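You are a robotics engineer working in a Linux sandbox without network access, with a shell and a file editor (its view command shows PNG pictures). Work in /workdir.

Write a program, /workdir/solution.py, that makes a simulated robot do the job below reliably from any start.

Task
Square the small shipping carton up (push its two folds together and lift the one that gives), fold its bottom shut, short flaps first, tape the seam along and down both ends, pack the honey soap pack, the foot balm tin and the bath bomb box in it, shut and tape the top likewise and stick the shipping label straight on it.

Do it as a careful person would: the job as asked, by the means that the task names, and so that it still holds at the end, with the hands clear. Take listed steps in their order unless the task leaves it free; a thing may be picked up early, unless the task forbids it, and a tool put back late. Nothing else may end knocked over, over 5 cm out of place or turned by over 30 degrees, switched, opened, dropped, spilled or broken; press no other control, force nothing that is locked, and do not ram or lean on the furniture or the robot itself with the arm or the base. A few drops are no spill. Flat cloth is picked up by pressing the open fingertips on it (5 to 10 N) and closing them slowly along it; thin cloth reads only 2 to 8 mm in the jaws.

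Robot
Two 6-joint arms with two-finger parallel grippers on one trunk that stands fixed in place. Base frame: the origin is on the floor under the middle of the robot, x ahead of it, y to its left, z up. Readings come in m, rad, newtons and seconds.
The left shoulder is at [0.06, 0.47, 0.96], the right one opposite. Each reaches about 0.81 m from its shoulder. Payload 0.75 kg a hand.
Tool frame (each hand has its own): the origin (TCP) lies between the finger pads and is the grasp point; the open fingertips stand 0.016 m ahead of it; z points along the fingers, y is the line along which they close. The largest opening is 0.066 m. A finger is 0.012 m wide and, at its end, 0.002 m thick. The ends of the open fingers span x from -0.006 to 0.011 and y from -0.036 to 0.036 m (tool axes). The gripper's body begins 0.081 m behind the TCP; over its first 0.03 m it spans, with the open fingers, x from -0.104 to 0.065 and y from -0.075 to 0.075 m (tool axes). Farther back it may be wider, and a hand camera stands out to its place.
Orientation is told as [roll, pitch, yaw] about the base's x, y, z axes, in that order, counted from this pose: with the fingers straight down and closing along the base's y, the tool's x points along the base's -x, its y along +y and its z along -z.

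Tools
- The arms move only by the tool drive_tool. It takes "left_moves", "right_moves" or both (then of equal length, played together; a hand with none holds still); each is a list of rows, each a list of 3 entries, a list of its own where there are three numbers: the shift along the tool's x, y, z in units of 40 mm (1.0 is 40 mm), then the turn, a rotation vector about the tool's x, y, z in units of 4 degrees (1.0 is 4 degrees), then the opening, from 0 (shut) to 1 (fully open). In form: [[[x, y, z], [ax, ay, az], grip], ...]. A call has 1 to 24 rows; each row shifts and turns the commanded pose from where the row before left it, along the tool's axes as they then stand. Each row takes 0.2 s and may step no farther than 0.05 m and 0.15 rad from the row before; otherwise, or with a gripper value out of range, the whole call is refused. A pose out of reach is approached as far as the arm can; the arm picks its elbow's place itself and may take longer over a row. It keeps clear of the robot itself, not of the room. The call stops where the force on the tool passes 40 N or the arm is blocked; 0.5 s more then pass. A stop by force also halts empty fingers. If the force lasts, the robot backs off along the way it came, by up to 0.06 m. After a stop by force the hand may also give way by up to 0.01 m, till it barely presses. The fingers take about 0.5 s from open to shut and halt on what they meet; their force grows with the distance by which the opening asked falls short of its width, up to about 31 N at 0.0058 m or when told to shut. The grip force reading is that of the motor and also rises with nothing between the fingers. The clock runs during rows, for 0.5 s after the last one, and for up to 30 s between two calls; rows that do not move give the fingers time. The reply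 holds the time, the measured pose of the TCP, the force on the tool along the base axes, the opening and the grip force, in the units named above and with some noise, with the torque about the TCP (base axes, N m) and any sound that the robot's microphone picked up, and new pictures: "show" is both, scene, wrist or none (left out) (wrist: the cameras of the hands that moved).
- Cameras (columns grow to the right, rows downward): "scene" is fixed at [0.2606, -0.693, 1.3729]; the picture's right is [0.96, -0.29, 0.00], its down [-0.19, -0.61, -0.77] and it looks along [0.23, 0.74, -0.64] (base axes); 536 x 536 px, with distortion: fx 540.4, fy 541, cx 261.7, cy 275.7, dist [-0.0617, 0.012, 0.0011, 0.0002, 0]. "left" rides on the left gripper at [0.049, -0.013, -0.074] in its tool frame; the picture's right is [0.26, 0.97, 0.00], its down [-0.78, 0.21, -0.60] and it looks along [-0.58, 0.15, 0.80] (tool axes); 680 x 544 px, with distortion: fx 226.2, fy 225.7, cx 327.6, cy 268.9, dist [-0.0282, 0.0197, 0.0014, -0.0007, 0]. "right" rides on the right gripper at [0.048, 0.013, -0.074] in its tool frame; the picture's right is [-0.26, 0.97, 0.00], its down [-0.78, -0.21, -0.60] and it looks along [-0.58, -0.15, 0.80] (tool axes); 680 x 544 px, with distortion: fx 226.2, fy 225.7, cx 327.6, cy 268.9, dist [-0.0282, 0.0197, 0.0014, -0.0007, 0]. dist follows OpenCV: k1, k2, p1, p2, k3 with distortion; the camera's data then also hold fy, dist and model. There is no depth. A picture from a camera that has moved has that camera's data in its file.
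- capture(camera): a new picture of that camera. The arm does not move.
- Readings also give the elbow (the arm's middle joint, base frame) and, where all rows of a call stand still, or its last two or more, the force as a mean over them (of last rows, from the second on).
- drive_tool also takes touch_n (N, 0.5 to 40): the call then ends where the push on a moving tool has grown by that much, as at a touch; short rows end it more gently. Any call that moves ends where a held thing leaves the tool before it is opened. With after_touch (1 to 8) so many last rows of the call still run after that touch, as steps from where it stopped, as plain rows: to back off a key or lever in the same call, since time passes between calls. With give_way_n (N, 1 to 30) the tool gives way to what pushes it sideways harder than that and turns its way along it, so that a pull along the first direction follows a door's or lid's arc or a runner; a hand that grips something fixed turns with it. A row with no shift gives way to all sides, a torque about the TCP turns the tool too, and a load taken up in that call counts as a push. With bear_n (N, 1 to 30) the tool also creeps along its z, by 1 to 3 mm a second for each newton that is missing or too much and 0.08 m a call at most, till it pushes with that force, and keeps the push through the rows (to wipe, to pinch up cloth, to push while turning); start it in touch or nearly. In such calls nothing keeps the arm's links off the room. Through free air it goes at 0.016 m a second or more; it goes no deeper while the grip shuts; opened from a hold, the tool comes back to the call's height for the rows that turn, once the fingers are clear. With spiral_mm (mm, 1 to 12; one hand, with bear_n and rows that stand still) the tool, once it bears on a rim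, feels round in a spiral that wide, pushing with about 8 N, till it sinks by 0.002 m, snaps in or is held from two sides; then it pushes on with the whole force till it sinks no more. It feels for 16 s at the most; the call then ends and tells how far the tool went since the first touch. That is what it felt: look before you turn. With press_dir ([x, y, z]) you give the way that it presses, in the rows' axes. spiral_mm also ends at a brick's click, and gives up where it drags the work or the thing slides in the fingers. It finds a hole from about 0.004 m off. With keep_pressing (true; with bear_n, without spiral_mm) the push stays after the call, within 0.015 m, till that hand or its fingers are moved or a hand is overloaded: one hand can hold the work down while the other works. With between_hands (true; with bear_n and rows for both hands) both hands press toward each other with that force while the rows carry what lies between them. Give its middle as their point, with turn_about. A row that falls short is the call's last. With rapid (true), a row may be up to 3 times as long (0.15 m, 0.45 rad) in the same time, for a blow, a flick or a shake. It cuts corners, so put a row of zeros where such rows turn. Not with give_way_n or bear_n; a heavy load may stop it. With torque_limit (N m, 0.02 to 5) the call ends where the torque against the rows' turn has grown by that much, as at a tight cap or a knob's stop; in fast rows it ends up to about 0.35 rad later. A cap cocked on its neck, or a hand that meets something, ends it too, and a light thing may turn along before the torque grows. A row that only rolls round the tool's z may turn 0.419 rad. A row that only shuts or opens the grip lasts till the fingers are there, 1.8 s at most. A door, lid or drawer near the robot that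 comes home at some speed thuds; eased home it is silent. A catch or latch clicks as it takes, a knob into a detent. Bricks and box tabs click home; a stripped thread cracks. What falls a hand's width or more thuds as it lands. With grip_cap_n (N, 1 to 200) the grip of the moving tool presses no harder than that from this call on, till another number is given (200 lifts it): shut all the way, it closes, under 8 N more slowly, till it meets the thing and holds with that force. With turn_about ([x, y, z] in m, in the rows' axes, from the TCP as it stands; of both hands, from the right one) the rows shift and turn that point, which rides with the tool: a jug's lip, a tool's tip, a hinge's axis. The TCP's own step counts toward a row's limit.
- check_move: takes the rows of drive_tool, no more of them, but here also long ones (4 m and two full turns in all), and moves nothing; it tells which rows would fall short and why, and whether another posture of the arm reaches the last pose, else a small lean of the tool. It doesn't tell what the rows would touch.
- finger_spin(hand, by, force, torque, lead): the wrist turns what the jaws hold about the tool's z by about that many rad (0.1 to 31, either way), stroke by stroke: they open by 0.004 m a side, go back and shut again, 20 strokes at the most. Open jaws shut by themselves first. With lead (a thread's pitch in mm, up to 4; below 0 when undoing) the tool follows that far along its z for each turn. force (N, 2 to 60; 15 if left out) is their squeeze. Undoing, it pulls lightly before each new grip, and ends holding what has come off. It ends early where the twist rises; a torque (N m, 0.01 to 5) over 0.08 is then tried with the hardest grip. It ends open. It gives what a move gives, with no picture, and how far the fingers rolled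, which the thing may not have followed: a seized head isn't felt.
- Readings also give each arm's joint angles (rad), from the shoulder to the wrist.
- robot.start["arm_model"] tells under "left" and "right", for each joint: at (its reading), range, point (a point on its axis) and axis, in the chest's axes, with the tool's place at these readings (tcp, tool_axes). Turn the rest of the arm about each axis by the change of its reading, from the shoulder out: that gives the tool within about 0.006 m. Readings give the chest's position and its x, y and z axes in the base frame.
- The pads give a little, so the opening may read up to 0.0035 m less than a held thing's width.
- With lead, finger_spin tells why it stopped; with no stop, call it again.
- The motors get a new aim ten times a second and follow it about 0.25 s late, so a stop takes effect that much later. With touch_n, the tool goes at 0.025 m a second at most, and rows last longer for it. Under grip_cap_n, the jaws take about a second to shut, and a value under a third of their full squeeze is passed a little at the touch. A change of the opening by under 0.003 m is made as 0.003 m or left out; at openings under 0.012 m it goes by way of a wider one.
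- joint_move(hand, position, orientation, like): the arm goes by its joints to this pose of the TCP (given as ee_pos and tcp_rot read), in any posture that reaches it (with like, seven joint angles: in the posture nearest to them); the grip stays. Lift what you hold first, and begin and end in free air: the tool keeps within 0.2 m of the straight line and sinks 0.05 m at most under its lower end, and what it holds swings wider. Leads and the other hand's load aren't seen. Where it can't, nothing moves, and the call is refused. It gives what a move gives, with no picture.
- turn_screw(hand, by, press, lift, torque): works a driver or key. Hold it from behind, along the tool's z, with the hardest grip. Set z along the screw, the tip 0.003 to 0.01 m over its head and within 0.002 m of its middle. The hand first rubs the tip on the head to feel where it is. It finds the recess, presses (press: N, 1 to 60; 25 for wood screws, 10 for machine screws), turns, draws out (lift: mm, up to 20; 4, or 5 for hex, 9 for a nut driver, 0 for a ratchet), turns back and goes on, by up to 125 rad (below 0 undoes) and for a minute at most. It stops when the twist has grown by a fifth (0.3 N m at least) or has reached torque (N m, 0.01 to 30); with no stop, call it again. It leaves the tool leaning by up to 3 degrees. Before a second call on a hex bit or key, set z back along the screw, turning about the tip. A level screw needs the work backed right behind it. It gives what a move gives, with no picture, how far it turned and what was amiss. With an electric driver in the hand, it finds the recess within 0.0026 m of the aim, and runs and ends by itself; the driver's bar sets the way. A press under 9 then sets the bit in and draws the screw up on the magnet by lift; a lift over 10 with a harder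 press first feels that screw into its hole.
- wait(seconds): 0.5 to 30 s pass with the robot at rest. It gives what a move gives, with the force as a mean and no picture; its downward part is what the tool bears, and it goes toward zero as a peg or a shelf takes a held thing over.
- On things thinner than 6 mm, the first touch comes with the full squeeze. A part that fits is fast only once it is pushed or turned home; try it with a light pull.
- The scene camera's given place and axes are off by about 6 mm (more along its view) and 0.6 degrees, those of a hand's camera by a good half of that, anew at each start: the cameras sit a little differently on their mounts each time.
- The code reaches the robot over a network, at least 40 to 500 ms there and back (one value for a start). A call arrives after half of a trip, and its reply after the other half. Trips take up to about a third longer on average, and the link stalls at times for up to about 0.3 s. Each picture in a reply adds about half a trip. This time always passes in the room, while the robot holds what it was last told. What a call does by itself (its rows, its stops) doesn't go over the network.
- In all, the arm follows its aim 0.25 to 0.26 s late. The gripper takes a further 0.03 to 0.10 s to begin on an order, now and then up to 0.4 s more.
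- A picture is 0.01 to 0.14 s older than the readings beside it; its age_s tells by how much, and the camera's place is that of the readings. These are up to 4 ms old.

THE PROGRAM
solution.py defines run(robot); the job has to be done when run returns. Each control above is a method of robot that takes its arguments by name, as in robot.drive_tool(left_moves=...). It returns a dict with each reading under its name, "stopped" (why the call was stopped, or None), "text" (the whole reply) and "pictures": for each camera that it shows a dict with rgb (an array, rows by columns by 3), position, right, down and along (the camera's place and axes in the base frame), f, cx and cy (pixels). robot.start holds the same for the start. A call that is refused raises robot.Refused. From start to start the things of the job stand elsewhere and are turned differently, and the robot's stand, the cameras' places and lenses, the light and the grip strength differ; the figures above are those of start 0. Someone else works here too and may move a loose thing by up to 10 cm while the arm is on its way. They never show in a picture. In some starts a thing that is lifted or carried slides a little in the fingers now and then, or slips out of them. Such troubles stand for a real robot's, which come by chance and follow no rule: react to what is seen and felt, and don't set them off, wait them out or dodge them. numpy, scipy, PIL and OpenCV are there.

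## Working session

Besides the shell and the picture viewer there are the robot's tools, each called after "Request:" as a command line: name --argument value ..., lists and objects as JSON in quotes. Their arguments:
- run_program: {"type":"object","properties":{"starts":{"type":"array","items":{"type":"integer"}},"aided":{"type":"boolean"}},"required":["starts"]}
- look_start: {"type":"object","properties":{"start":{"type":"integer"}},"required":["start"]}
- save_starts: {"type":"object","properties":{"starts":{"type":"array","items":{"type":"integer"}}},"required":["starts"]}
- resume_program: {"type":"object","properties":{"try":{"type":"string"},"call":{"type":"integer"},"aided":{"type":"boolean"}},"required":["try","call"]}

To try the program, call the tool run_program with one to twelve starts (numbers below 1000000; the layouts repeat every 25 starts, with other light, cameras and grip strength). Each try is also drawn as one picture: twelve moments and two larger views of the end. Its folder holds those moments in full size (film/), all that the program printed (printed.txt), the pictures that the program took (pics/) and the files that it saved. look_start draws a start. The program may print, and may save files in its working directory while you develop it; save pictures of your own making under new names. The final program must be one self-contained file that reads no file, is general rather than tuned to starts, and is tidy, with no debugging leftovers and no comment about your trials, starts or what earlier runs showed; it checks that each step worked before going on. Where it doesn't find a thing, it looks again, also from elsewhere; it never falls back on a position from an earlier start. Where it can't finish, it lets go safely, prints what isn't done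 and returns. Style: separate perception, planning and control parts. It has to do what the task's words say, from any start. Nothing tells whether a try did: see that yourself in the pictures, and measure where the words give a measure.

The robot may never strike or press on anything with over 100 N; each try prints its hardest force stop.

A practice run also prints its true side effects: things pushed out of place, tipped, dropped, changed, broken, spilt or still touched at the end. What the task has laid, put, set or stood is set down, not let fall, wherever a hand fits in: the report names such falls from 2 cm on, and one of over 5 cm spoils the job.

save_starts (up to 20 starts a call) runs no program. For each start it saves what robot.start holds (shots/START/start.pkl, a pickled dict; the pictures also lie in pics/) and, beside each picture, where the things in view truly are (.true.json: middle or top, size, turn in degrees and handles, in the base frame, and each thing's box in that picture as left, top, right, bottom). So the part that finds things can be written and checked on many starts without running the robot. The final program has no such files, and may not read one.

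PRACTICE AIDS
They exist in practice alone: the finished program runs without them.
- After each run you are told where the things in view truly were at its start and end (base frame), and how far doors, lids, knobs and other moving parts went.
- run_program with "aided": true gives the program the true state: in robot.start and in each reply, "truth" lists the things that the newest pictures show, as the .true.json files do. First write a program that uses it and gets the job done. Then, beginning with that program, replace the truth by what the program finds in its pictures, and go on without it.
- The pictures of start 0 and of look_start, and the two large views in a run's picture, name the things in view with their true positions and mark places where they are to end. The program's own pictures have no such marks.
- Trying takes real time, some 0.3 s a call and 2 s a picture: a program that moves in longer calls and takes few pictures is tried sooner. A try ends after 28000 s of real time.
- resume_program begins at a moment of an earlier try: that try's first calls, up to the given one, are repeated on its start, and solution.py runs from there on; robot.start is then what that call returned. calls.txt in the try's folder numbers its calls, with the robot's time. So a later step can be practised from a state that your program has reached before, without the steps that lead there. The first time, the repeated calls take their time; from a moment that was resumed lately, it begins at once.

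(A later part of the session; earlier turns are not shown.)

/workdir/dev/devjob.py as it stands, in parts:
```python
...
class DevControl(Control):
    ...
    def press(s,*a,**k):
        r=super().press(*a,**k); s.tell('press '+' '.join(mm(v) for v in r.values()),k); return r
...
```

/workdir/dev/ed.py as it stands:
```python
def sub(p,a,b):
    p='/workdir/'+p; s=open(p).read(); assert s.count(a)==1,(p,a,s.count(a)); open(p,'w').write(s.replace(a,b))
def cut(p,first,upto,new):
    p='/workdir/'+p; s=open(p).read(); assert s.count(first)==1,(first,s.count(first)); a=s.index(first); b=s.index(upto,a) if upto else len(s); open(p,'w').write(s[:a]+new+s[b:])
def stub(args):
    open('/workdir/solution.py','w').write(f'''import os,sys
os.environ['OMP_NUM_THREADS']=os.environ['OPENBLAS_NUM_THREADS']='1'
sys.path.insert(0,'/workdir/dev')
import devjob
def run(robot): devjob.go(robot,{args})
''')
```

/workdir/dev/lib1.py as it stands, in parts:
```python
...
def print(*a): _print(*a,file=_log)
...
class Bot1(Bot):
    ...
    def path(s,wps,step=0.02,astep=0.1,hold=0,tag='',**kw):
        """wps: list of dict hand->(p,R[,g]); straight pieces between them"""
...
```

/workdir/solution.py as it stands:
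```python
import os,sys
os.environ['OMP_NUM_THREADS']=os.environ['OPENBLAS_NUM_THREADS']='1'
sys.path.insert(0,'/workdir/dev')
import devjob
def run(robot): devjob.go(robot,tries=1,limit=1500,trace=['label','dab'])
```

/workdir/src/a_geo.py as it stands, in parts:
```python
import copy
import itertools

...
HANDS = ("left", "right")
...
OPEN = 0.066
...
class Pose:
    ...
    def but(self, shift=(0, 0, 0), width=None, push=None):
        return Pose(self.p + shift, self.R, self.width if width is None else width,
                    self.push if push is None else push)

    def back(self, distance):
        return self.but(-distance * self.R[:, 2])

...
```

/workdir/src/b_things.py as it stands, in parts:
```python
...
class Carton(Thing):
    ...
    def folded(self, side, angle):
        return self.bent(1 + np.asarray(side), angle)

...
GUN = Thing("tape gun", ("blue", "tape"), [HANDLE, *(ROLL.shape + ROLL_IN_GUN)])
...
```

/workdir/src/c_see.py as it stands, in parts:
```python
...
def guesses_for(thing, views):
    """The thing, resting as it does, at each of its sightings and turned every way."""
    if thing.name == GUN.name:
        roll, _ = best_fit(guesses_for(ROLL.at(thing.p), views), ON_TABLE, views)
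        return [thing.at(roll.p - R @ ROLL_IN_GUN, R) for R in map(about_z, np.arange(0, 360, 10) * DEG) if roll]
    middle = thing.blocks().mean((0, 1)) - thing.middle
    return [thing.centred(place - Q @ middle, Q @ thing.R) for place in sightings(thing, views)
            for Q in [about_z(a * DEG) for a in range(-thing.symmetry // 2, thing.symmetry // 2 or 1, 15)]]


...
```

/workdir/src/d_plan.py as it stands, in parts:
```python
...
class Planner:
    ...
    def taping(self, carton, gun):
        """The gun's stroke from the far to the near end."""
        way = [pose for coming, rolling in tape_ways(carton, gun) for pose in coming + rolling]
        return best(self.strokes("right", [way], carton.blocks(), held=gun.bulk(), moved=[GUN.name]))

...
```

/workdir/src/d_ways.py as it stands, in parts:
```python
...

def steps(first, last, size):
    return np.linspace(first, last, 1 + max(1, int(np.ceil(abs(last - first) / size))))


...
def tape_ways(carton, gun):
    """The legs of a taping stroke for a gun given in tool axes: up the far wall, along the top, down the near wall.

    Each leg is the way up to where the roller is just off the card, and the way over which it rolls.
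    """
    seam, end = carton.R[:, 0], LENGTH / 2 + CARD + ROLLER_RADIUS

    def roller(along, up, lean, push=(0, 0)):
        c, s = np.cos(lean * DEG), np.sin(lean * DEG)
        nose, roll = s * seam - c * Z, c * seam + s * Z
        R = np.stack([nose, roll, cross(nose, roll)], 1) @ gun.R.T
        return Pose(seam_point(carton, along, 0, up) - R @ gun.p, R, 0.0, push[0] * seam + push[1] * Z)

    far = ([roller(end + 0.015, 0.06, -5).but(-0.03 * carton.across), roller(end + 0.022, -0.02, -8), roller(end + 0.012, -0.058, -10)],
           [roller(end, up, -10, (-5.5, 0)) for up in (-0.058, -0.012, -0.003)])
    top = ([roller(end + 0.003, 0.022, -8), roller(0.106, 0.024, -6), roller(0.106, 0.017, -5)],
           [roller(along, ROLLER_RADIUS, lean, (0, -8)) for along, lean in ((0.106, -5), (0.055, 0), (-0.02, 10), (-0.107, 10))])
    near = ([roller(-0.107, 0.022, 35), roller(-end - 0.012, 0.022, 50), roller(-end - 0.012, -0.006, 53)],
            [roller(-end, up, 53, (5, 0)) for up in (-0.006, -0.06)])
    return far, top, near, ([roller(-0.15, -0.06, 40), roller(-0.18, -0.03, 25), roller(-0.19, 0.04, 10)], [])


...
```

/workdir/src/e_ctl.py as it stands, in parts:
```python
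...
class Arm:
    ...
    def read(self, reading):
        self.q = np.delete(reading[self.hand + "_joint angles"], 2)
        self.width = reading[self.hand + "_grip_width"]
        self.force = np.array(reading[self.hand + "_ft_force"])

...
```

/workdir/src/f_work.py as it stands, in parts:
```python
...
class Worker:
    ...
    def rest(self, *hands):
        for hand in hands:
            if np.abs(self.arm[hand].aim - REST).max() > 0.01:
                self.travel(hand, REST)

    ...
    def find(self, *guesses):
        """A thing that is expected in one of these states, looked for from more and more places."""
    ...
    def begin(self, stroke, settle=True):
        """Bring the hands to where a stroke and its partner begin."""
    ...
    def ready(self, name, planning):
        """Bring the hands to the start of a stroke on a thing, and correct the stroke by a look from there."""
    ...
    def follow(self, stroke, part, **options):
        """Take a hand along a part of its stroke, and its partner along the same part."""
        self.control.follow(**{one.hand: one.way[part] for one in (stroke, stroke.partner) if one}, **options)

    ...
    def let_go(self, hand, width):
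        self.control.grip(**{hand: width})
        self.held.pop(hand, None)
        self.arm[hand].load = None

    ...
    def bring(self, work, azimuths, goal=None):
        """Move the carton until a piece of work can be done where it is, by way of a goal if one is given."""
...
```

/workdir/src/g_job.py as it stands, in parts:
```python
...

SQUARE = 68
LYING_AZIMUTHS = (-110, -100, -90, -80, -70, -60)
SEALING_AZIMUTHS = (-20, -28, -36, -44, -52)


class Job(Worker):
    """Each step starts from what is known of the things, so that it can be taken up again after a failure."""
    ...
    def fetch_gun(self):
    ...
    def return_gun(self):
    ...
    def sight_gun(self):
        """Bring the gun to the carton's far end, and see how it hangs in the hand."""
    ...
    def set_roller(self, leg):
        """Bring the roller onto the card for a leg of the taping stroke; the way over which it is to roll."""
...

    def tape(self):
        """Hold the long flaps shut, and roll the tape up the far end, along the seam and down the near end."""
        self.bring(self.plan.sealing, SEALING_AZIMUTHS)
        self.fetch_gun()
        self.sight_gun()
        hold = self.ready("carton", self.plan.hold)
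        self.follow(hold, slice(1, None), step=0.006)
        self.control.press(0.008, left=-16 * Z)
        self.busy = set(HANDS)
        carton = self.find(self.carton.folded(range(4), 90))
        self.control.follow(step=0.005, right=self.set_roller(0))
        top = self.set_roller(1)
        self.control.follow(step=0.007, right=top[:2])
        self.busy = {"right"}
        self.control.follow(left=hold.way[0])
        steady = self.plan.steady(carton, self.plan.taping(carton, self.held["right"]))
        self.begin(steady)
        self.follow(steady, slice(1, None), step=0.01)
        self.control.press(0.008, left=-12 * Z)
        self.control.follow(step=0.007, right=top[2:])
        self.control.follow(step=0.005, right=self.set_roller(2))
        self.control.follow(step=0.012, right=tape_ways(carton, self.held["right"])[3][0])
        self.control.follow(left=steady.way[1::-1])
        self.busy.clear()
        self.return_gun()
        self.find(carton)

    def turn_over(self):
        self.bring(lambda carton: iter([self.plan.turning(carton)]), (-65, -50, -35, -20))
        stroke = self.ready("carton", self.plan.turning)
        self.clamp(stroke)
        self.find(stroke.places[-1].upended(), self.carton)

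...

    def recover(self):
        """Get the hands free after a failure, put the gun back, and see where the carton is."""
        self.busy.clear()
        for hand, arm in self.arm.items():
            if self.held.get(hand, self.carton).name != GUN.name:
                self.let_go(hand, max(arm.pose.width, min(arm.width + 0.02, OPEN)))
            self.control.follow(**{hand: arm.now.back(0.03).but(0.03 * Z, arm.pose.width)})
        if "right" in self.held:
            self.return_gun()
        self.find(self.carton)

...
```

```bash
cd /workdir && cat > /tmp/e.py <<'EOF'
from ed import *
cut('src/g_job.py','    def tape(self):','    def turn_over','''    def roll_end(self, leg):
        """Roll the tape onto an end wall; until it has been heard to unwind far enough, go over it again and harder."""
        before = self.control.rips
        way = self.set_roller(leg)
        for harder, poses in ((1.0, way), (1.3, way[::-1] + way), (1.6, way[::-1] + way)):
            self.control.follow(step=0.005, right=[pose.but(push=harder * pose.push) for pose in poses])
            if self.control.rips - before >= RIPS_ON_AN_END:
                return

    def tape(self):
        """Hold the long flaps shut, and roll the tape up the far end, along the seam and down the near end."""
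        self.bring(self.plan.sealing, SEALING_AZIMUTHS)
        self.fetch_gun()
        self.sight_gun()
        hold = self.ready("carton", self.plan.hold)
        self.follow(hold, slice(1, None), step=0.006)
        self.control.press(0.008, left=-16 * Z)
        self.busy = set(HANDS)
        carton = self.find(self.carton.folded(range(4), 90))
        self.roll_end(0)
        top = self.set_roller(1)
        self.control.follow(step=0.007, right=top[:2])
        self.busy = {"right"}
        self.control.follow(left=hold.way[0])
        steady = self.plan.steady(carton, self.plan.taping(carton, self.held["right"]))
        self.begin(steady)
        self.follow(steady, slice(1, None), step=0.01)
        self.control.press(0.008, left=-12 * Z)
        for pose in top[2:]:
            self.control.follow(step=0.007, right=pose)
        self.roll_end(2)
        self.control.follow(step=0.012, right=tape_ways(carton, self.held["right"])[3][0])
        self.control.follow(left=steady.way[1::-1])
        self.busy.clear()
        self.return_gun()
        self.find(carton)

''')
sub('src/g_job.py','SQUARE = 68\n','SQUARE = 68\nATTEMPTS = 3\nRIPS_ON_AN_END = 3\n')
sub('src/d_ways.py','(-5.5, 0)) for up','(-6.5, 0)) for up')
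sub('src/d_ways.py','''((0.106, -5), (0.055, 0), (-0.02, 10), (-0.107, 10))])''','''((0.106, -5), (0.055, 0), (-0.005, 8), (-0.055, 10), (-0.107, 10))])''')
sub('src/d_ways.py','53, (5, 0)) for up','53, (6.5, 0)) for up')
s=open('/workdir/src/g_job.py').read()
s+='''
    def attempt(self, words, step):
        """Whether a step comes off, if need be after getting free of a failure."""
        for attempt in range(ATTEMPTS):
            try:
                if attempt:
                    self.recover()
                step()
                return True
            except Failed as failure:
                print(f"Trouble in the step '{words}': {failure}")
        return False


def run(robot):
    job = Job(robot)
    steps = job.steps()
    for done, (words, step) in enumerate(steps):
        if not job.attempt(words, step):
            job.attempt("let go", job.withdraw)
            print("Not done: " + "; ".join(words for words, _ in steps[done:]))
            return
    print("The carton is packed, taped and labelled.")
'''
open('/workdir/src/g_job.py','w').write(s)
cut('src/g_job.py','    def recover(self):','    def steps','''    def free_hands(self):
        """Let go of the work, back off from it, and put the gun back."""
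        self.busy.clear()
        for hand, arm in self.arm.items():
            if hand not in self.held or self.held[hand].name != GUN.name:
                self.let_go(hand, max(arm.pose.width, min(arm.width + 0.02, OPEN)))
            with contextlib.suppress(Failed):
                self.control.follow(**{hand: arm.now.back(0.03).but(0.03 * Z, arm.pose.width)})
        if "right" in self.held:
            self.return_gun()

    def recover(self):
        self.free_hands()
        if self.plan:
            self.find(self.carton)

    def withdraw(self):
        self.free_hands()
        self.rest(*HANDS)

''')
sub('src/a_geo.py','import copy\n','import contextlib\nimport copy\n')
open('/workdir/dev/build.py','w').write('''"""src/*.py -> one file"""
import glob,re,sys
parts=[re.sub(r'^from [a-g]_\\w+ import \\*\\n+','',open(f).read()) for f in sorted(glob.glob('/workdir/src/[a-g]_*.py'))]
head=open('/workdir/src/head.txt').read()
open(sys.argv[1] if sys.argv[1:] else '/workdir/solution.py','w').write(head+'\\n\\n'.join(parts))
''')
open('/workdir/src/head.txt','w').write('''"""Square up a shipping carton, tape its bottom, pack it, tape its top and label it, with two soft arms.

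The file runs from the general to the particular: geometry, models of the things, perception,
planning, control, and last the steps of the job.
"""
''')
stub("tries=2,limit=2600")
EOF
PYTHONPATH=dev python3 /tmp/e.py && export OMP_NUM_THREADS=1 && python3 dev/dry.py 2 20 Q && python3 dev/build.py /tmp/sol.py && python3 -c "import sys; sys.path.insert(0,'/tmp'); import sol; print(len(open('/tmp/sol.py').read().splitlines()))"
```

```text
2 OK cpu 24 sim 1292 S(42,-2,-45) P(38,2,-60) 
20 OK cpu 27 sim 1298 S(47,-2,-66) P(45,7,-60) 
2370
```

Request:
run_program --starts '[0,1,2,4,5,7,8,9]' --aided true

```text
start 0: the program ran to its end; ended at 86 s after 65 calls; force stops 0; side effects: none; picture: runs/069_start0/film.png
truly, at the start (base frame, m): small shipping carton middle [0.489, -0.068, 0.742], turned -96.0 degrees; honey soap pack middle [0.422, 0.128, 0.754], turned -180.0 degrees; small shipping carton inside top [0.445, -0.063, 0.818], turned -96.0 degrees; foot balm tin middle [0.593, 0.111, 0.756], turned -70.0 degrees; bath bomb box middle [0.514, 0.258, 0.761], turned 99.0 degrees; shipping label middle [0.625, 0.243, 0.815], turned -98.0 degrees; small shipping carton front bottom flap middle [0.401, -0.058, 0.742], turned to 0.0 degrees (shut 90.0, open 0.0); small shipping carton back bottom flap middle [0.385, -0.207, 0.751], turned to 0.0 degrees (shut 90.0, open 0.0); small shipping carton left bottom flap middle [0.409, -0.024, 0.748], turned to 0.0 degrees (shut 90.0, open 0.0); label feeder middle [0.651, 0.239, 0.777], turned -98.0 degrees; small shipping carton right bottom flap middle [0.385, -0.243, 0.744], turned to -0.0 degrees (shut 90.0, open 0.0); small shipping carton left wall middle [0.493, -0.033, 0.748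], turned to 2.0 degrees (shut 90.0, open 0.0); small shipping carton back wall middle [0.474, -0.217, 0.751], turned to 178.0 degrees (shut 90.0, open 0.0); small shipping carton right wall middle [0.47, -0.252, 0.744], turned to 2.0 degrees (shut 90.0, open 0.0); small shipping carton left top flap middle [0.578, -0.042, 0.748], turned to 0.0 degrees (shut 90.0, open 0.0); small shipping carton front top flap middle [0.578, -0.077, 0.742], turned to 0.0 degrees (shut 90.0, open 0.0)
truly, at the end (base frame, m): small shipping carton middle [0.489, -0.068, 0.742], turned -96.0 degrees; honey soap pack middle [0.422, 0.128, 0.754], turned -180.0 degrees; small shipping carton inside top [0.445, -0.063, 0.818], turned -96.0 degrees; foot balm tin middle [0.593, 0.111, 0.756], turned -70.0 degrees; bath bomb box middle [0.514, 0.258, 0.761], turned 99.0 degrees; shipping label middle [0.625, 0.243, 0.815], turned -98.0 degrees; small shipping carton right bottom flap middle [0.385, -0.243, 0.744], turned to -0.0 degrees (shut 90.0, open 0.0); small shipping carton back bottom flap middle [0.385, -0.207, 0.751], turned to 0.0 degrees (shut 90.0, open 0.0); small shipping carton right wall middle [0.47, -0.252, 0.744], turned to 2.0 degrees (shut 90.0, open 0.0); blue tape gun middle [0.593, -0.473, 0.769], turned -11.0 degrees; small shipping carton back wall middle [0.474, -0.217, 0.751], turned to 178.0 degrees (shut 90.0, open 0.0)
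truly, parts that move: small shipping carton front bottom flap turns from 90 (shut) to 0 (open) degrees: 0 at the start, 0 to 0 on the way, 0 at the end; small shipping carton back bottom flap turns from 90 (shut) to 0 (open) degrees: 0 at the start, 0 to 0 on the way, 0 at the end; small shipping carton left bottom flap turns from 90 (shut) to 0 (open) degrees: 0 at the start, 0 to 0 on the way, 0 at the end; small shipping carton right bottom flap turns from 90 (shut) to 0 (open) degrees: -0 at the start, -0 to -0 on the way, -0 at the end; small shipping carton left wall turns from 90 (shut) to 0 (open) degrees: 2 at the start, 2 to 2 on the way, 2 at the end; small shipping carton back wall turns from 90 (shut) to 0 (open) degrees: 178 at the start, 178 to 178 on the way, 178 at the end; small shipping carton right wall turns from 90 (shut) to 0 (open) degrees: 2 at the start, 2 to 2 on the way, 2 at the end; small shipping carton left top flap turns from 90 (shut) to 0 (open) degrees: 0 at the start, 0 to 0 on the way, 0 at the end
crash at find the things

start 1: the program ran to its end; ended at 100 s after 65 calls; force stops 0; side effects: none; picture: runs/069_start1/film.png
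truly, at the start (base frame, m): honey soap pack middle [0.479, 0.144, 0.754], turned -164.0 degrees; small shipping carton inside top [0.433, -0.214, 0.818], turned -107.0 degrees; foot balm tin middle [0.449, 0.007, 0.756], turned 46.0 degrees; bath bomb box middle [0.363, 0.075, 0.761], turned 100.0 degrees; shipping label middle [0.585, 0.075, 0.815], turned -90.0 degrees; small shipping carton left bottom flap middle [0.405, -0.169, 0.748], turned to 0.0 degrees (shut 90.0, open 0.0); small shipping carton front bottom flap middle [0.391, -0.202, 0.742], turned to 0.0 degrees (shut 90.0, open 0.0); small shipping carton back bottom flap middle [0.347, -0.345, 0.751], turned to 0.0 degrees (shut 90.0, open 0.0); small shipping carton left wall middle [0.486, -0.194, 0.748], turned to 2.0 degrees (shut 90.0, open 0.0); small shipping carton right bottom flap middle [0.341, -0.38, 0.744], turned to -0.0 degrees (shut 90.0, open 0.0); small shipping carton back wall middle [0.432, -0.371, 0.751], turned to 178.0 degrees (shut 90.0, open 0.0); small shipping carton right wall middle [0.422, -0.405, 0.744], turned to 2.0 degrees (shut 90.0, open 0.0); small shipping carton left top flap middle [0.568, -0.219, 0.748], turned to 0.0 degrees (shut 90.0, open 0.0); small shipping carton front top flap middle [0.561, -0.253, 0.742], turned to 0.0 degrees (shut 90.0, open 0.0); small shipping carton back top flap middle [0.517, -0.397, 0.751], turned to 0.0 degrees (shut 90.0, open 0.0); label feeder middle [0.611, 0.075, 0.777], turned -90.0 degrees
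truly, at the end (base frame, m): small shipping carton middle [0.476, -0.227, 0.742], turned -107.0 degrees; honey soap pack middle [0.479, 0.144, 0.754], turned -164.0 degrees; small shipping carton inside top [0.433, -0.214, 0.818], turned -107.0 degrees; foot balm tin middle [0.449, 0.007, 0.756], turned 46.0 degrees; bath bomb box middle [0.363, 0.075, 0.761], turned 100.0 degrees; shipping label middle [0.585, 0.075, 0.815], turned -90.0 degrees; small shipping carton right bottom flap middle [0.341, -0.38, 0.744], turned to -0.0 degrees (shut 90.0, open 0.0); small shipping carton back bottom flap middle [0.347, -0.345, 0.751], turned to 0.0 degrees (shut 90.0, open 0.0); small shipping carton right wall middle [0.422, -0.405, 0.744], turned to 2.0 degrees (shut 90.0, open 0.0); small shipping carton back wall middle [0.432, -0.371, 0.751], turned to 178.0 degrees (shut 90.0, open 0.0); small shipping carton right top flap middle [0.503, -0.429, 0.744], turned to -0.0 degrees (shut 90.0, open 0.0); small shipping carton back top flap middle [0.517, -0.397, 0.751], turned to 0.0 degrees (shut 90.0, open 0.0); blue tape gun middle [0.478, -0.603, 0.769], turned 5.0 degrees; small shipping carton front bottom flap middle [0.391, -0.202, 0.742], turned to 0.0 degrees (shut 90.0, open 0.0); small shipping carton left bottom flap middle [0.405, -0.169, 0.748], turned to 0.0 degrees (shut 90.0, open 0.0)
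truly, parts that move: small shipping carton left bottom flap turns from 90 (shut) to 0 (open) degrees: 0 at the start, 0 to 0 on the way, 0 at the end; small shipping carton front bottom flap turns from 90 (shut) to 0 (open) degrees: 0 at the start, 0 to 0 on the way, 0 at the end; small shipping carton back bottom flap turns from 90 (shut) to 0 (open) degrees: 0 at the start, 0 to 0 on the way, 0 at the end; small shipping carton left wall turns from 90 (shut) to 0 (open) degrees: 2 at the start, 2 to 2 on the way, 2 at the end; small shipping carton right bottom flap turns from 90 (shut) to 0 (open) degrees: -0 at the start, -0 to -0 on the way, -0 at the end; small shipping carton back wall turns from 90 (shut) to 0 (open) degrees: 178 at the start, 178 to 178 on the way, 178 at the end; small shipping carton right wall turns from 90 (shut) to 0 (open) degrees: 2 at the start, 2 to 2 on the way, 2 at the end; small shipping carton left top flap turns from 90 (shut) to 0 (open) degrees: 0 at the start, 0 to 0 on the way, 0 at the end
crash at find the things

start 2: the program ran to its end; ended at 99 s after 65 calls; force stops 0; side effects: none; picture: runs/069_start2/film.png
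truly, at the start (base frame, m): small shipping carton middle [0.445, -0.145, 0.742], turned -90.0 degrees; honey soap pack middle [0.461, 0.181, 0.754], turned 15.0 degrees; small shipping carton inside top [0.4, -0.145, 0.818], turned -90.0 degrees; foot balm tin middle [0.426, 0.086, 0.756], turned -16.0 degrees; bath bomb box middle [0.329, 0.103, 0.761], turned 121.0 degrees; shipping label middle [0.585, 0.125, 0.815], turned -90.0 degrees; small shipping carton left bottom flap middle [0.36, -0.11, 0.748], turned to 0.0 degrees (shut 90.0, open 0.0); small shipping carton front bottom flap middle [0.356, -0.145, 0.742], turned to 0.0 degrees (shut 90.0, open 0.0); small shipping carton back bottom flap middle [0.356, -0.295, 0.751], turned to 0.0 degrees (shut 90.0, open 0.0); small shipping carton left wall middle [0.445, -0.11, 0.748], turned to 2.0 degrees (shut 90.0, open 0.0); small shipping carton back wall middle [0.445, -0.295, 0.751], turned to 178.0 degrees (shut 90.0, open 0.0); label feeder middle [0.611, 0.125, 0.777], turned -90.0 degrees; small shipping carton left top flap middle [0.53, -0.11, 0.748], turned to 0.0 degrees (shut 90.0, open 0.0); small shipping carton front top flap middle [0.534, -0.145, 0.742], turned to 0.0 degrees (shut 90.0, open 0.0); small shipping carton back top flap middle [0.534, -0.295, 0.751], turned to 0.0 degrees (shut 90.0, open 0.0)
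truly, at the end (base frame, m): small shipping carton middle [0.445, -0.145, 0.742], turned -90.0 degrees; honey soap pack middle [0.461, 0.181, 0.754], turned 15.0 degrees; small shipping carton inside top [0.4, -0.145, 0.818], turned -90.0 degrees; foot balm tin middle [0.426, 0.086, 0.756], turned -16.0 degrees; bath bomb box middle [0.329, 0.103, 0.761], turned 121.0 degrees; shipping label middle [0.585, 0.125, 0.815], turned -90.0 degrees; small shipping carton right bottom flap middle [0.36, -0.33, 0.744], turned to -0.0 degrees (shut 90.0, open 0.0); small shipping carton back bottom flap middle [0.356, -0.295, 0.751], turned to 0.0 degrees (shut 90.0, open 0.0); blue tape gun middle [0.478, -0.553, 0.769], turned 5.0 degrees; small shipping carton right wall middle [0.445, -0.33, 0.744], turned to 2.0 degrees (shut 90.0, open 0.0); small shipping carton back wall middle [0.445, -0.295, 0.751], turned to 178.0 degrees (shut 90.0, open 0.0); small shipping carton back top flap middle [0.534, -0.295, 0.751], turned to 0.0 degrees (shut 90.0, open 0.0)
truly, parts that move: small shipping carton left bottom flap turns from 90 (shut) to 0 (open) degrees: 0 at the start, 0 to 0 on the way, 0 at the end; small shipping carton front bottom flap turns from 90 (shut) to 0 (open) degrees: 0 at the start, 0 to 0 on the way, 0 at the end; small shipping carton back bottom flap turns from 90 (shut) to 0 (open) degrees: 0 at the start, 0 to 0 on the way, 0 at the end; small shipping carton left wall turns from 90 (shut) to 0 (open) degrees: 2 at the start, 2 to 2 on the way, 2 at the end; small shipping carton back wall turns from 90 (shut) to 0 (open) degrees: 178 at the start, 178 to 178 on the way, 178 at the end; small shipping carton left top flap turns from 90 (shut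) to 0 (open) degrees: 0 at the start, 0 to 0 on the way, 0 at the end; small shipping carton front top flap turns from 90 (shut) to 0 (open) degrees: 0 at the start, 0 to 0 on the way, 0 at the end; small shipping carton back top flap turns from 90 (shut) to 0 (open) degrees: 0 at the start, 0 to 0 on the way, 0 at the end
crash at find the things

start 4: the program ran to its end; ended at 86 s after 65 calls; force stops 0; side effects: none; picture: runs/069_start4/film.png
truly, at the start (base frame, m): small shipping carton middle [0.441, -0.173, 0.742], turned -83.0 degrees; honey soap pack middle [0.434, 0.201, 0.754], turned 27.0 degrees; small shipping carton inside top [0.397, -0.179, 0.818], turned -83.0 degrees; foot balm tin middle [0.61, -0.058, 0.756], turned 176.0 degrees; bath bomb box middle [0.452, 0.019, 0.761], turned -149.0 degrees; shipping label middle [0.561, 0.109, 0.815], turned -102.0 degrees; small shipping carton back wall middle [0.46, -0.322, 0.751], turned to 178.0 degrees (shut 90.0, open 0.0); small shipping carton back bottom flap middle [0.372, -0.333, 0.751], turned to 0.0 degrees (shut 90.0, open 0.0); small shipping carton left bottom flap middle [0.353, -0.149, 0.748], turned to 0.0 degrees (shut 90.0, open 0.0); small shipping carton left wall middle [0.437, -0.138, 0.748], turned to 2.0 degrees (shut 90.0, open 0.0); small shipping carton back top flap middle [0.548, -0.311, 0.751], turned to 0.0 degrees (shut 90.0, open 0.0); label feeder middle [0.587, 0.104, 0.777], turned -102.0 degrees; small shipping carton front bottom flap middle [0.353, -0.184, 0.742], turned to 0.0 degrees (shut 90.0, open 0.0); small shipping carton left top flap middle [0.521, -0.128, 0.748], turned to 0.0 degrees (shut 90.0, open 0.0); small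 shipping carton front top flap middle [0.529, -0.162, 0.742], turned to 0.0 degrees (shut 90.0, open 0.0); blue tape gun middle [0.554, -0.596, 0.769], turned 5.0 degrees
truly, at the end (base frame, m): small shipping carton middle [0.441, -0.173, 0.742], turned -83.0 degrees; honey soap pack middle [0.434, 0.201, 0.754], turned 27.0 degrees; small shipping carton inside top [0.397, -0.179, 0.818], turned -83.0 degrees; foot balm tin middle [0.61, -0.058, 0.756], turned 176.0 degrees; bath bomb box middle [0.452, 0.019, 0.761], turned -149.0 degrees; shipping label middle [0.561, 0.109, 0.815], turned -102.0 degrees; small shipping carton back bottom flap middle [0.372, -0.333, 0.751], turned to 0.0 degrees (shut 90.0, open 0.0); small shipping carton back wall middle [0.46, -0.322, 0.751], turned to 178.0 degrees (shut 90.0, open 0.0); small shipping carton back top flap middle [0.548, -0.311, 0.751], turned to 0.0 degrees (shut 90.0, open 0.0); blue tape gun middle [0.554, -0.596, 0.769], turned 5.0 degrees; small shipping carton front bottom flap middle [0.353, -0.184, 0.742], turned to 0.0 degrees (shut 90.0, open 0.0)
truly, parts that move: small shipping carton back wall turns from 90 (shut) to 0 (open) degrees: 178 at the start, 178 to 178 on the way, 178 at the end; small shipping carton back bottom flap turns from 90 (shut) to 0 (open) degrees: 0 at the start, 0 to 0 on the way, 0 at the end; small shipping carton left bottom flap turns from 90 (shut) to 0 (open) degrees: 0 at the start, 0 to 0 on the way, 0 at the end; small shipping carton left wall turns from 90 (shut) to 0 (open) degrees: 2 at the start, 2 to 2 on the way, 2 at the end; small shipping carton back top flap turns from 90 (shut) to 0 (open) degrees: 0 at the start, 0 to 0 on the way, 0 at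 the end; small shipping carton front bottom flap turns from 90 (shut) to 0 (open) degrees: 0 at the start, 0 to 0 on the way, 0 at the end; small shipping carton left top flap turns from 90 (shut) to 0 (open) degrees: 0 at the start, 0 to 0 on the way, 0 at the end; small shipping carton front top flap turns from 90 (shut) to 0 (open) degrees: 0 at the start, 0 to 0 on the way, 0 at the end
crash at find the things

start 5: the program ran to its end; ended at 100 s after 65 calls; force stops 0; side effects: none; picture: runs/069_start5/film.png
truly, at the start (base frame, m): small shipping carton middle [0.416, -0.253, 0.742], turned -110.0 degrees; honey soap pack middle [0.484, -0.078, 0.754], turned -1.0 degrees; small shipping carton inside top [0.374, -0.238, 0.818], turned -110.0 degrees; foot balm tin middle [0.418, 0.122, 0.756], turned -98.0 degrees; bath bomb box middle [0.357, -0.032, 0.761], turned 17.0 degrees; shipping label middle [0.572, 0.047, 0.815], turned -107.0 degrees; small shipping carton back top flap middle [0.449, -0.424, 0.751], turned to 0.0 degrees (shut 90.0, open 0.0); small shipping carton back wall middle [0.365, -0.394, 0.751], turned to 178.0 degrees (shut 90.0, open 0.0); small shipping carton front top flap middle [0.5, -0.283, 0.742], turned to 0.0 degrees (shut 90.0, open 0.0); small shipping carton left top flap middle [0.508, -0.249, 0.748], turned to 0.0 degrees (shut 90.0, open 0.0); small shipping carton left wall middle [0.428, -0.22, 0.748], turned to 2.0 degrees (shut 90.0, open 0.0); small shipping carton back bottom flap middle [0.281, -0.364, 0.751], turned to 0.0 degrees (shut 90.0, open 0.0); small shipping carton left bottom flap middle [0.348, -0.191, 0.748], turned to 0.0 degrees (shut 90.0, open 0.0);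 label feeder middle [0.597, 0.04, 0.777], turned -107.0 degrees; small shipping carton front bottom flap middle [0.332, -0.223, 0.742], turned to 0.0 degrees (shut 90.0, open 0.0); leaflet middle [0.758, -0.426, 0.873], turned -97.0 degrees
truly, at the end (base frame, m): small shipping carton middle [0.416, -0.253, 0.742], turned -110.0 degrees; honey soap pack middle [0.484, -0.078, 0.754], turned -1.0 degrees; small shipping carton inside top [0.374, -0.238, 0.818], turned -110.0 degrees; foot balm tin middle [0.418, 0.122, 0.756], turned -98.0 degrees; bath bomb box middle [0.357, -0.032, 0.761], turned 17.0 degrees; shipping label middle [0.572, 0.047, 0.815], turned -107.0 degrees; small shipping carton back wall middle [0.365, -0.394, 0.751], turned to 178.0 degrees (shut 90.0, open 0.0); small shipping carton back bottom flap middle [0.281, -0.364, 0.751], turned to 0.0 degrees (shut 90.0, open 0.0); small shipping carton back top flap middle [0.449, -0.424, 0.751], turned to 0.0 degrees (shut 90.0, open 0.0); blue tape gun middle [0.452, -0.631, 0.769], turned -1.0 degrees; small shipping carton front bottom flap middle [0.332, -0.223, 0.742], turned to 0.0 degrees (shut 90.0, open 0.0); small shipping carton left wall middle [0.428, -0.22, 0.748], turned to 2.0 degrees (shut 90.0, open 0.0); small shipping carton front top flap middle [0.5, -0.283, 0.742], turned to 0.0 degrees (shut 90.0, open 0.0); small shipping carton left bottom flap middle [0.348, -0.191, 0.748], turned to 0.0 degrees (shut 90.0, open 0.0); small shipping carton left top flap middle [0.508, -0.249, 0.748], turned to 0.0 degrees (shut 90.0, open 0.0)
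truly, parts that move: small shipping carton back top flap turns from 90 (shut) to 0 (open) degrees: 0 at the start, 0 to 0 on the way, 0 at the end; small shipping carton back wall turns from 90 (shut) to 0 (open) degrees: 178 at the start, 178 to 178 on the way, 178 at the end; small shipping carton front top flap turns from 90 (shut) to 0 (open) degrees: 0 at the start, 0 to 0 on the way, 0 at the end; small shipping carton left top flap turns from 90 (shut) to 0 (open) degrees: 0 at the start, 0 to 0 on the way, 0 at the end; small shipping carton left wall turns from 90 (shut) to 0 (open) degrees: 2 at the start, 2 to 2 on the way, 2 at the end; small shipping carton back bottom flap turns from 90 (shut) to 0 (open) degrees: 0 at the start, 0 to 0 on the way, 0 at the end; small shipping carton left bottom flap turns from 90 (shut) to 0 (open) degrees: 0 at the start, 0 to 0 on the way, 0 at the end; small shipping carton front bottom flap turns from 90 (shut) to 0 (open) degrees: 0 at the start, 0 to 0 on the way, 0 at the end
crash at find the things

start 7: the program ran to its end; ended at 87 s after 65 calls; force stops 0; side effects: none; picture: runs/069_start7/film.png
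truly, at the start (base frame, m): small shipping carton middle [0.393, -0.236, 0.742], turned -84.0 degrees; honey soap pack middle [0.35, -0.011, 0.754], turned -73.0 degrees; small shipping carton inside top [0.348, -0.241, 0.818], turned -84.0 degrees; foot balm tin middle [0.442, 0.138, 0.756], turned -98.0 degrees; bath bomb box middle [0.453, 0.04, 0.761], turned 22.0 degrees; shipping label middle [0.568, 0.092, 0.815], turned -87.0 degrees; small shipping carton left wall middle [0.389, -0.201, 0.748], turned to 2.0 degrees (shut 90.0, open 0.0); small shipping carton left bottom flap middle [0.305, -0.21, 0.748], turned to 0.0 degrees (shut 90.0, open 0.0); small shipping carton front bottom flap middle [0.304, -0.245, 0.742], turned to 0.0 degrees (shut 90.0, open 0.0); small shipping carton left top flap middle [0.474, -0.193, 0.748], turned to 0.0 degrees (shut 90.0, open 0.0); small shipping carton back wall middle [0.408, -0.385, 0.751], turned to 178.0 degrees (shut 90.0, open 0.0); small shipping carton front top flap middle [0.481, -0.227, 0.742], turned to 0.0 degrees (shut 90.0, open 0.0); small shipping carton back bottom flap middle [0.319, -0.394, 0.751], turned to 0.0 degrees (shut 90.0, open 0.0); small shipping carton back top flap middle [0.496, -0.376, 0.751], turned to 0.0 degrees (shut 90.0, open 0.0); label feeder middle [0.594, 0.093, 0.777], turned -87.0 degrees; blue tape gun middle [0.501, -0.56, 0.769], turned -12.0 degrees
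truly, at the end (base frame, m): small shipping carton middle [0.393, -0.236, 0.742], turned -84.0 degrees; honey soap pack middle [0.35, -0.011, 0.754], turned -73.0 degrees; small shipping carton inside top [0.348, -0.241, 0.818], turned -84.0 degrees; foot balm tin middle [0.442, 0.138, 0.756], turned -98.0 degrees; bath bomb box middle [0.453, 0.04, 0.761], turned 22.0 degrees; shipping label middle [0.568, 0.092, 0.815], turned -87.0 degrees; small shipping carton back bottom flap middle [0.319, -0.394, 0.751], turned to 0.0 degrees (shut 90.0, open 0.0); small shipping carton back wall middle [0.408, -0.385, 0.751], turned to 178.0 degrees (shut 90.0, open 0.0); small shipping carton back top flap middle [0.496, -0.376, 0.751], turned to 0.0 degrees (shut 90.0, open 0.0); blue tape gun middle [0.501, -0.56, 0.769], turned -12.0 degrees; small shipping carton front bottom flap middle [0.304, -0.245, 0.742], turned to 0.0 degrees (shut 90.0, open 0.0); small shipping carton left bottom flap middle [0.305, -0.21, 0.748], turned to 0.0 degrees (shut 90.0, open 0.0); small shipping carton left wall middle [0.389, -0.201, 0.748], turned to 2.0 degrees (shut 90.0, open 0.0); small shipping carton front top flap middle [0.481, -0.227, 0.742], turned to 0.0 degrees (shut 90.0, open 0.0)
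truly, parts that move: small shipping carton left wall turns from 90 (shut) to 0 (open) degrees: 2 at the start, 2 to 2 on the way, 2 at the end; small shipping carton left bottom flap turns from 90 (shut) to 0 (open) degrees: 0 at the start, 0 to 0 on the way, 0 at the end; small shipping carton front bottom flap turns from 90 (shut) to 0 (open) degrees: 0 at the start, 0 to 0 on the way, 0 at the end; small shipping carton left top flap turns from 90 (shut) to 0 (open) degrees: 0 at the start, 0 to 0 on the way, 0 at the end; small shipping carton back wall turns from 90 (shut) to 0 (open) degrees: 178 at the start, 178 to 178 on the way, 178 at the end; small shipping carton front top flap turns from 90 (shut) to 0 (open) degrees: 0 at the start, 0 to 0 on the way, 0 at the end; small shipping carton back bottom flap turns from 90 (shut) to 0 (open) degrees: 0 at the start, 0 to 0 on the way, 0 at the end; small shipping carton back top flap turns from 90 (shut) to 0 (open) degrees: 0 at the start, 0 to 0 on the way, 0 at the end
crash at find the things

start 8: the program ran to its end; ended at 90 s after 65 calls; force stops 0; side effects: none; picture: runs/069_start8/film.png
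truly, at the start (base frame, m): small shipping carton middle [0.437, -0.221, 0.742], turned -99.0 degrees; honey soap pack middle [0.46, 0.146, 0.754], turned 117.0 degrees; small shipping carton inside top [0.393, -0.214, 0.818], turned -99.0 degrees; foot balm tin middle [0.528, -0.024, 0.756], turned -78.0 degrees; bath bomb box middle [0.337, 0.0, 0.761], turned -60.0 degrees; shipping label middle [0.58, 0.115, 0.815], turned -87.0 degrees; small shipping carton back wall middle [0.414, -0.369, 0.751], turned to 178.0 degrees (shut 90.0, open 0.0); small shipping carton back top flap middle [0.502, -0.382, 0.751], turned to 0.0 degrees (shut 90.0, open 0.0); small shipping carton back bottom flap middle [0.327, -0.356, 0.751], turned to 0.0 degrees (shut 90.0, open 0.0); small shipping carton front top flap middle [0.525, -0.234, 0.742], turned to 0.0 degrees (shut 90.0, open 0.0); small shipping carton left wall middle [0.442, -0.186, 0.748], turned to 2.0 degrees (shut 90.0, open 0.0); small shipping carton front bottom flap middle [0.349, -0.208, 0.742], turned to 0.0 degrees (shut 90.0, open 0.0); small shipping carton left top flap middle [0.526, -0.199, 0.748], turned to 0.0 degrees (shut 90.0, open 0.0); small shipping carton left bottom flap middle [0.358, -0.174, 0.748], turned to 0.0 degrees (shut 90.0, open 0.0); label feeder middle [0.606, 0.116, 0.777], turned -87.0 degrees; blue tape gun middle [0.613, -0.618, 0.769], turned 4.0 degrees
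truly, at the end (base frame, m): small shipping carton middle [0.437, -0.221, 0.742], turned -99.0 degrees; honey soap pack middle [0.46, 0.146, 0.754], turned 117.0 degrees; small shipping carton inside top [0.393, -0.214, 0.818], turned -99.0 degrees; foot balm tin middle [0.528, -0.024, 0.756], turned -78.0 degrees; bath bomb box middle [0.337, 0.0, 0.761], turned -60.0 degrees; shipping label middle [0.58, 0.115, 0.815], turned -87.0 degrees; small shipping carton back bottom flap middle [0.327, -0.356, 0.751], turned to 0.0 degrees (shut 90.0, open 0.0); small shipping carton back wall middle [0.414, -0.369, 0.751], turned to 178.0 degrees (shut 90.0, open 0.0); small shipping carton back top flap middle [0.502, -0.382, 0.751], turned to 0.0 degrees (shut 90.0, open 0.0); small shipping carton front bottom flap middle [0.349, -0.208, 0.742], turned to 0.0 degrees (shut 90.0, open 0.0); small shipping carton left bottom flap middle [0.358, -0.174, 0.748], turned to 0.0 degrees (shut 90.0, open 0.0); small shipping carton left wall middle [0.442, -0.186, 0.748], turned to 2.0 degrees (shut 90.0, open 0.0)
truly, parts that move: small shipping carton back wall turns from 90 (shut) to 0 (open) degrees: 178 at the start, 178 to 178 on the way, 178 at the end; small shipping carton back top flap turns from 90 (shut) to 0 (open) degrees: 0 at the start, 0 to 0 on the way, 0 at the end; small shipping carton back bottom flap turns from 90 (shut) to 0 (open) degrees: 0 at the start, 0 to 0 on the way, 0 at the end; small shipping carton front top flap turns from 90 (shut) to 0 (open) degrees: 0 at the start, 0 to 0 on the way, 0 at the end; small shipping carton left wall turns from 90 (shut) to 0 (open) degrees: 2 at the start, 2 to 2 on the way, 2 at the end; small shipping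 carton front bottom flap turns from 90 (shut) to 0 (open) degrees: 0 at the start, 0 to 0 on the way, 0 at the end; small shipping carton left top flap turns from 90 (shut) to 0 (open) degrees: 0 at the start, 0 to 0 on the way, 0 at the end; small shipping carton left bottom flap turns from 90 (shut) to 0 (open) degrees: 0 at the start, 0 to 0 on the way, 0 at the end
crash at find the things

start 9: the program ran to its end; ended at 91 s after 65 calls; force stops 0; side effects: none; picture: runs/069_start9/film.png
truly, at the start (base frame, m): small shipping carton middle [0.511, -0.163, 0.742], turned -112.0 degrees; honey soap pack middle [0.459, 0.25, 0.754], turned 117.0 degrees; small shipping carton inside top [0.47, -0.147, 0.818], turned -112.0 degrees; foot balm tin middle [0.479, 0.039, 0.756], turned -75.0 degrees; bath bomb box middle [0.565, 0.243, 0.761], turned 146.0 degrees; shipping label middle [0.596, 0.081, 0.815], turned -68.0 degrees; small shipping carton back bottom flap middle [0.373, -0.27, 0.751], turned to 0.0 degrees (shut 90.0, open 0.0); small shipping carton front bottom flap middle [0.428, -0.13, 0.742], turned to 0.0 degrees (shut 90.0, open 0.0); small shipping carton left bottom flap middle [0.445, -0.099, 0.748], turned to 0.0 degrees (shut 90.0, open 0.0); small shipping carton back wall middle [0.456, -0.302, 0.751], turned to 178.0 degrees (shut 90.0, open 0.0); small shipping carton left wall middle [0.524, -0.131, 0.748], turned to 2.0 degrees (shut 90.0, open 0.0); small shipping carton back top flap middle [0.538, -0.335, 0.751], turned to 0.0 degrees (shut 90.0, open 0.0); short divider middle [0.525, 0.92, 0.762], turned -90.0 degrees; small shipping carton front top flap middle [0.594, -0.196, 0.742], turned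 to 0.0 degrees (shut 90.0, open 0.0); small shipping carton left top flap middle [0.603, -0.162, 0.748], turned to 0.0 degrees (shut 90.0, open 0.0); bamboo wall panel middle [0.525, 1.0, 0.773], turned -90.0 degrees
truly, at the end (base frame, m): small shipping carton middle [0.511, -0.163, 0.742], turned -112.0 degrees; honey soap pack middle [0.459, 0.25, 0.754], turned 117.0 degrees; small shipping carton inside top [0.47, -0.147, 0.818], turned -112.0 degrees; foot balm tin middle [0.479, 0.039, 0.756], turned -75.0 degrees; bath bomb box middle [0.565, 0.243, 0.761], turned 146.0 degrees; shipping label middle [0.596, 0.081, 0.815], turned -68.0 degrees; small shipping carton right bottom flap middle [0.364, -0.304, 0.744], turned to -0.0 degrees (shut 90.0, open 0.0); small shipping carton right wall middle [0.443, -0.335, 0.744], turned to 2.0 degrees (shut 90.0, open 0.0); small shipping carton back bottom flap middle [0.373, -0.27, 0.751], turned to 0.0 degrees (shut 90.0, open 0.0); small shipping carton back wall middle [0.456, -0.302, 0.751], turned to 178.0 degrees (shut 90.0, open 0.0); small shipping carton right top flap middle [0.522, -0.367, 0.744], turned to -0.0 degrees (shut 90.0, open 0.0); small shipping carton back top flap middle [0.538, -0.335, 0.751], turned to 0.0 degrees (shut 90.0, open 0.0); blue tape gun middle [0.563, -0.517, 0.769], turned -4.0 degrees
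truly, parts that move: small shipping carton back bottom flap turns from 90 (shut) to 0 (open) degrees: 0 at the start, 0 to 0 on the way, 0 at the end; small shipping carton front bottom flap turns from 90 (shut) to 0 (open) degrees: 0 at the start, 0 to 0 on the way, 0 at the end; small shipping carton left bottom flap turns from 90 (shut) to 0 (open) degrees: 0 at the start, 0 to 0 on the way, 0 at the end; small shipping carton back wall turns from 90 (shut) to 0 (open) degrees: 178 at the start, 178 to 178 on the way, 178 at the end; small shipping carton left wall turns from 90 (shut) to 0 (open) degrees: 2 at the start, 2 to 2 on the way, 2 at the end; small shipping carton back top flap turns from 90 (shut) to 0 (open) degrees: 0 at the start, 0 to 0 on the way, 0 at the end; small shipping carton front top flap turns from 90 (shut) to 0 (open) degrees: 0 at the start, 0 to 0 on the way, 0 at the end; small shipping carton left top flap turns from 90 (shut) to 0 (open) degrees: 0 at the start, 0 to 0 on the way, 0 at the end
crash at find the things
```

```bash
cd /workdir && tail -22 runs/069_start0/log.txt | cut -c1-200; for d in runs/069_*; do tail -2 $d/log.txt | head -1 | cut -c1-150; done
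```

```text
                                                           ~~~~~~^^^^^^^^^^^^^
  File "/workdir/src/c_see.py", line 302, in search
    found, share = best_fit(guesses_for(thing, views), spread_of(thing), views)
                            ~~~~~~~~~~~^^^^^^^^^^^^^^
  File "/workdir/src/c_see.py", line 285, in guesses_for
    roll, _ = best_fit(guesses_for(ROLL.at(thing.p), views), ON_TABLE, views)
                       ~~~~~~~~~~~^^^^^^^^^^^^^^^^^^^^^^^^^
  File "/workdir/src/c_see.py", line 285, in guesses_for
    roll, _ = best_fit(guesses_for(ROLL.at(thing.p), views), ON_TABLE, views)
                       ~~~~~~~~~~~^^^^^^^^^^^^^^^^^^^^^^^^^
  File "/workdir/src/c_see.py", line 285, in guesses_for
    roll, _ = best_fit(guesses_for(ROLL.at(thing.p), views), ON_TABLE, views)
                       ~~~~~~~~~~~^^^^^^^^^^^^^^^^^^^^^^^^^
  [Previous line repeated 985 more times]
  File "/workdir/src/b_things.py", line 51, in at
    twin = copy.copy(self)
    return _reconstruct(x, None, *rv)
    y = func(*args)
RecursionError: maximum recursion depth exceeded

RecursionError: maximum recursion depth exceeded
RecursionError: maximum recursion depth exceeded
RecursionError: maximum recursion depth exceeded
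RecursionError: maximum recursion depth exceeded
RecursionError: maximum recursion depth exceeded
RecursionError: maximum recursion depth exceeded
RecursionError: maximum recursion depth exceeded
RecursionError: maximum recursion depth exceeded
```

```bash
cd /workdir && cat > /tmp/e.py <<'EOF'
from ed import *
sub('src/c_see.py','    if thing.name == GUN.name:\n        roll,','    if thing.colours == GUN.colours:\n        roll,')
EOF
PYTHONPATH=dev python3 /tmp/e.py; ls runs/069_start0 runs/069_start0/pics | head -30 | tr '\n' ' '; cat runs/069_start0/pics/*_left.json | head -c 900; echo; cat dev/v4.py | head -20; cat dev/tr.py
```

```text
runs/069_start0: calls.txt film film.png log.txt pics printed.txt solution.py  runs/069_start0/pics: 000_left.json 000_left.png 000_right.json 000_right.png 000_scene.json 000_scene.png 005_scene.json 005_scene.png 006_left.json 006_left.png 007_right.json 007_right.png 010_left.json 010_left.png 014_left.json 014_left.png 017_left.json 017_left.png 024_left.json 024_left.png {"position": [0.3495, 0.2241, 1.0992], "right": [-0.2541, 0.967, 0.0179], "down": [0.7864, 0.1958, 0.586], "along": [0.5631, 0.163, -0.8102], "f": 226.2, "cx": 327.6, "cy": 268.9, "fy": 225.7, "dist": [-0.0282, 0.0197, 0.0014, -0.0007, 0], "model": "radial", "age_s": 0.046}{"position": [0.2755, 0.4864, 1.1539], "right": [0.7589, 0.6392, 0.1247], "down": [0.4002, -0.6089, 0.6849], "along": [0.5137, -0.4699, -0.7179], "f": 226.2, "cx": 327.6, "cy": 268.9, "fy": 225.7, "dist": [-0.0282, 0.0197, 0.0014, -0.0007, 0], "model": "radial", "age_s": 0.051}{"position": [0.3419, 0.1408, 1.0514], "right": [0.3416, 0.9146, -0.2162], "down": [0.6281, -0.0511, 0.7765], "along": [0.6991, -0.4011, -0.5919], "f": 226.2, "cx": 327.6, "cy": 268.9, "fy": 225.7, "dist": [-0.0282, 0.0197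, 0.0014, -0.0007, 0], "model": "radial", "age_s": 0.02}{"position": [0.1918, 0.1135, 1.152], "right": [-0.7332, 0.4989, -0.46
import sys,pickle; sys.path.insert(0,'/workdir/dev')
from lib3 import *
from builtins import print
np.set_printoptions(precision=2,suppress=True,linewidth=200)
res=pickle.load(open('/tmp/pnp.pkl','rb'))
def grav(h,q):
    points,lines,p,R=chain(h,q); masses=(points[2],points[3],p-0.11*R[:,2]-0.01*R[:,0])
    return sum(joint_torques(points,lines,-w*Z,at)*(np.arange(6)<n) for w,at,n in zip(LINK_WEIGHTS,masses,(2,3,6)))
for (s,h),D in res.items():
    if h=='scene': continue
    # mount
    M=[]
    for q,p0,R0,*_ in D:
        p,R=forward(h,q); M.append(np.r_[R.T@(p0-p)*1e3,turn_vector(R.T@R0)/DEG])
    M=np.array(M)
    print(s,h,'mount',M.mean(0),'sd',M.std(0))
    def pred(x,d,mode):
        q,p0,R0,pt,Rt,H,r=d; g=grav(h,q)
        dq=x[:6].copy()
        if 'c' in mode: dq=dq+x[12:18]*g
"""truth helpers for the new src"""
import sys,pickle,json,glob,time; sys.path.insert(0,'/workdir/src'); sys.path.insert(0,'/workdir/dev')
import numpy as np
np.set_printoptions(precision=3,suppress=True,linewidth=200)
def truth(lst): return {t['name'].replace('small shipping carton','C'):t for t in lst or []}
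def overlay(view,things,rgb=None,k=1):
    import cv2
    from c_see import Outline
    im=np.clip(np.exp(view.logs)-4,0,255).astype(np.uint8) if rgb is None else rgb.copy()
    im=cv2.resize(im,None,fx=k,fy=k)
    for t in things:
        for u in Outline(view,t,t.blocks(),0.004).pixels: cv2.circle(im,tuple(np.round((u+0.5)*k-0.5).astype(int).tolist()),0 if k<1.5 else 1,(255,0,0),-1)
    return im
def sheet(ims,cols,w=450,path='/tmp/a.png'):
    import cv2
    from PIL import Image
    ims=[cv2.resize(i,(w,int(i.shape[0]*w/i.shape[1])),interpolation=cv2.INTER_AREA) for i in ims]; h=max(i.shape[0] for i in ims)
    W=np.zeros((h*((len(ims)+cols-1)//cols),w*cols,3),np.uint8)
    for n,i in enumerate(ims): W[h*(n//cols):h*(n//cols)+i.shape[0],w*(n%cols):w*(n%cols+1)]=i
    Image.fromarray(W).save(path)
```

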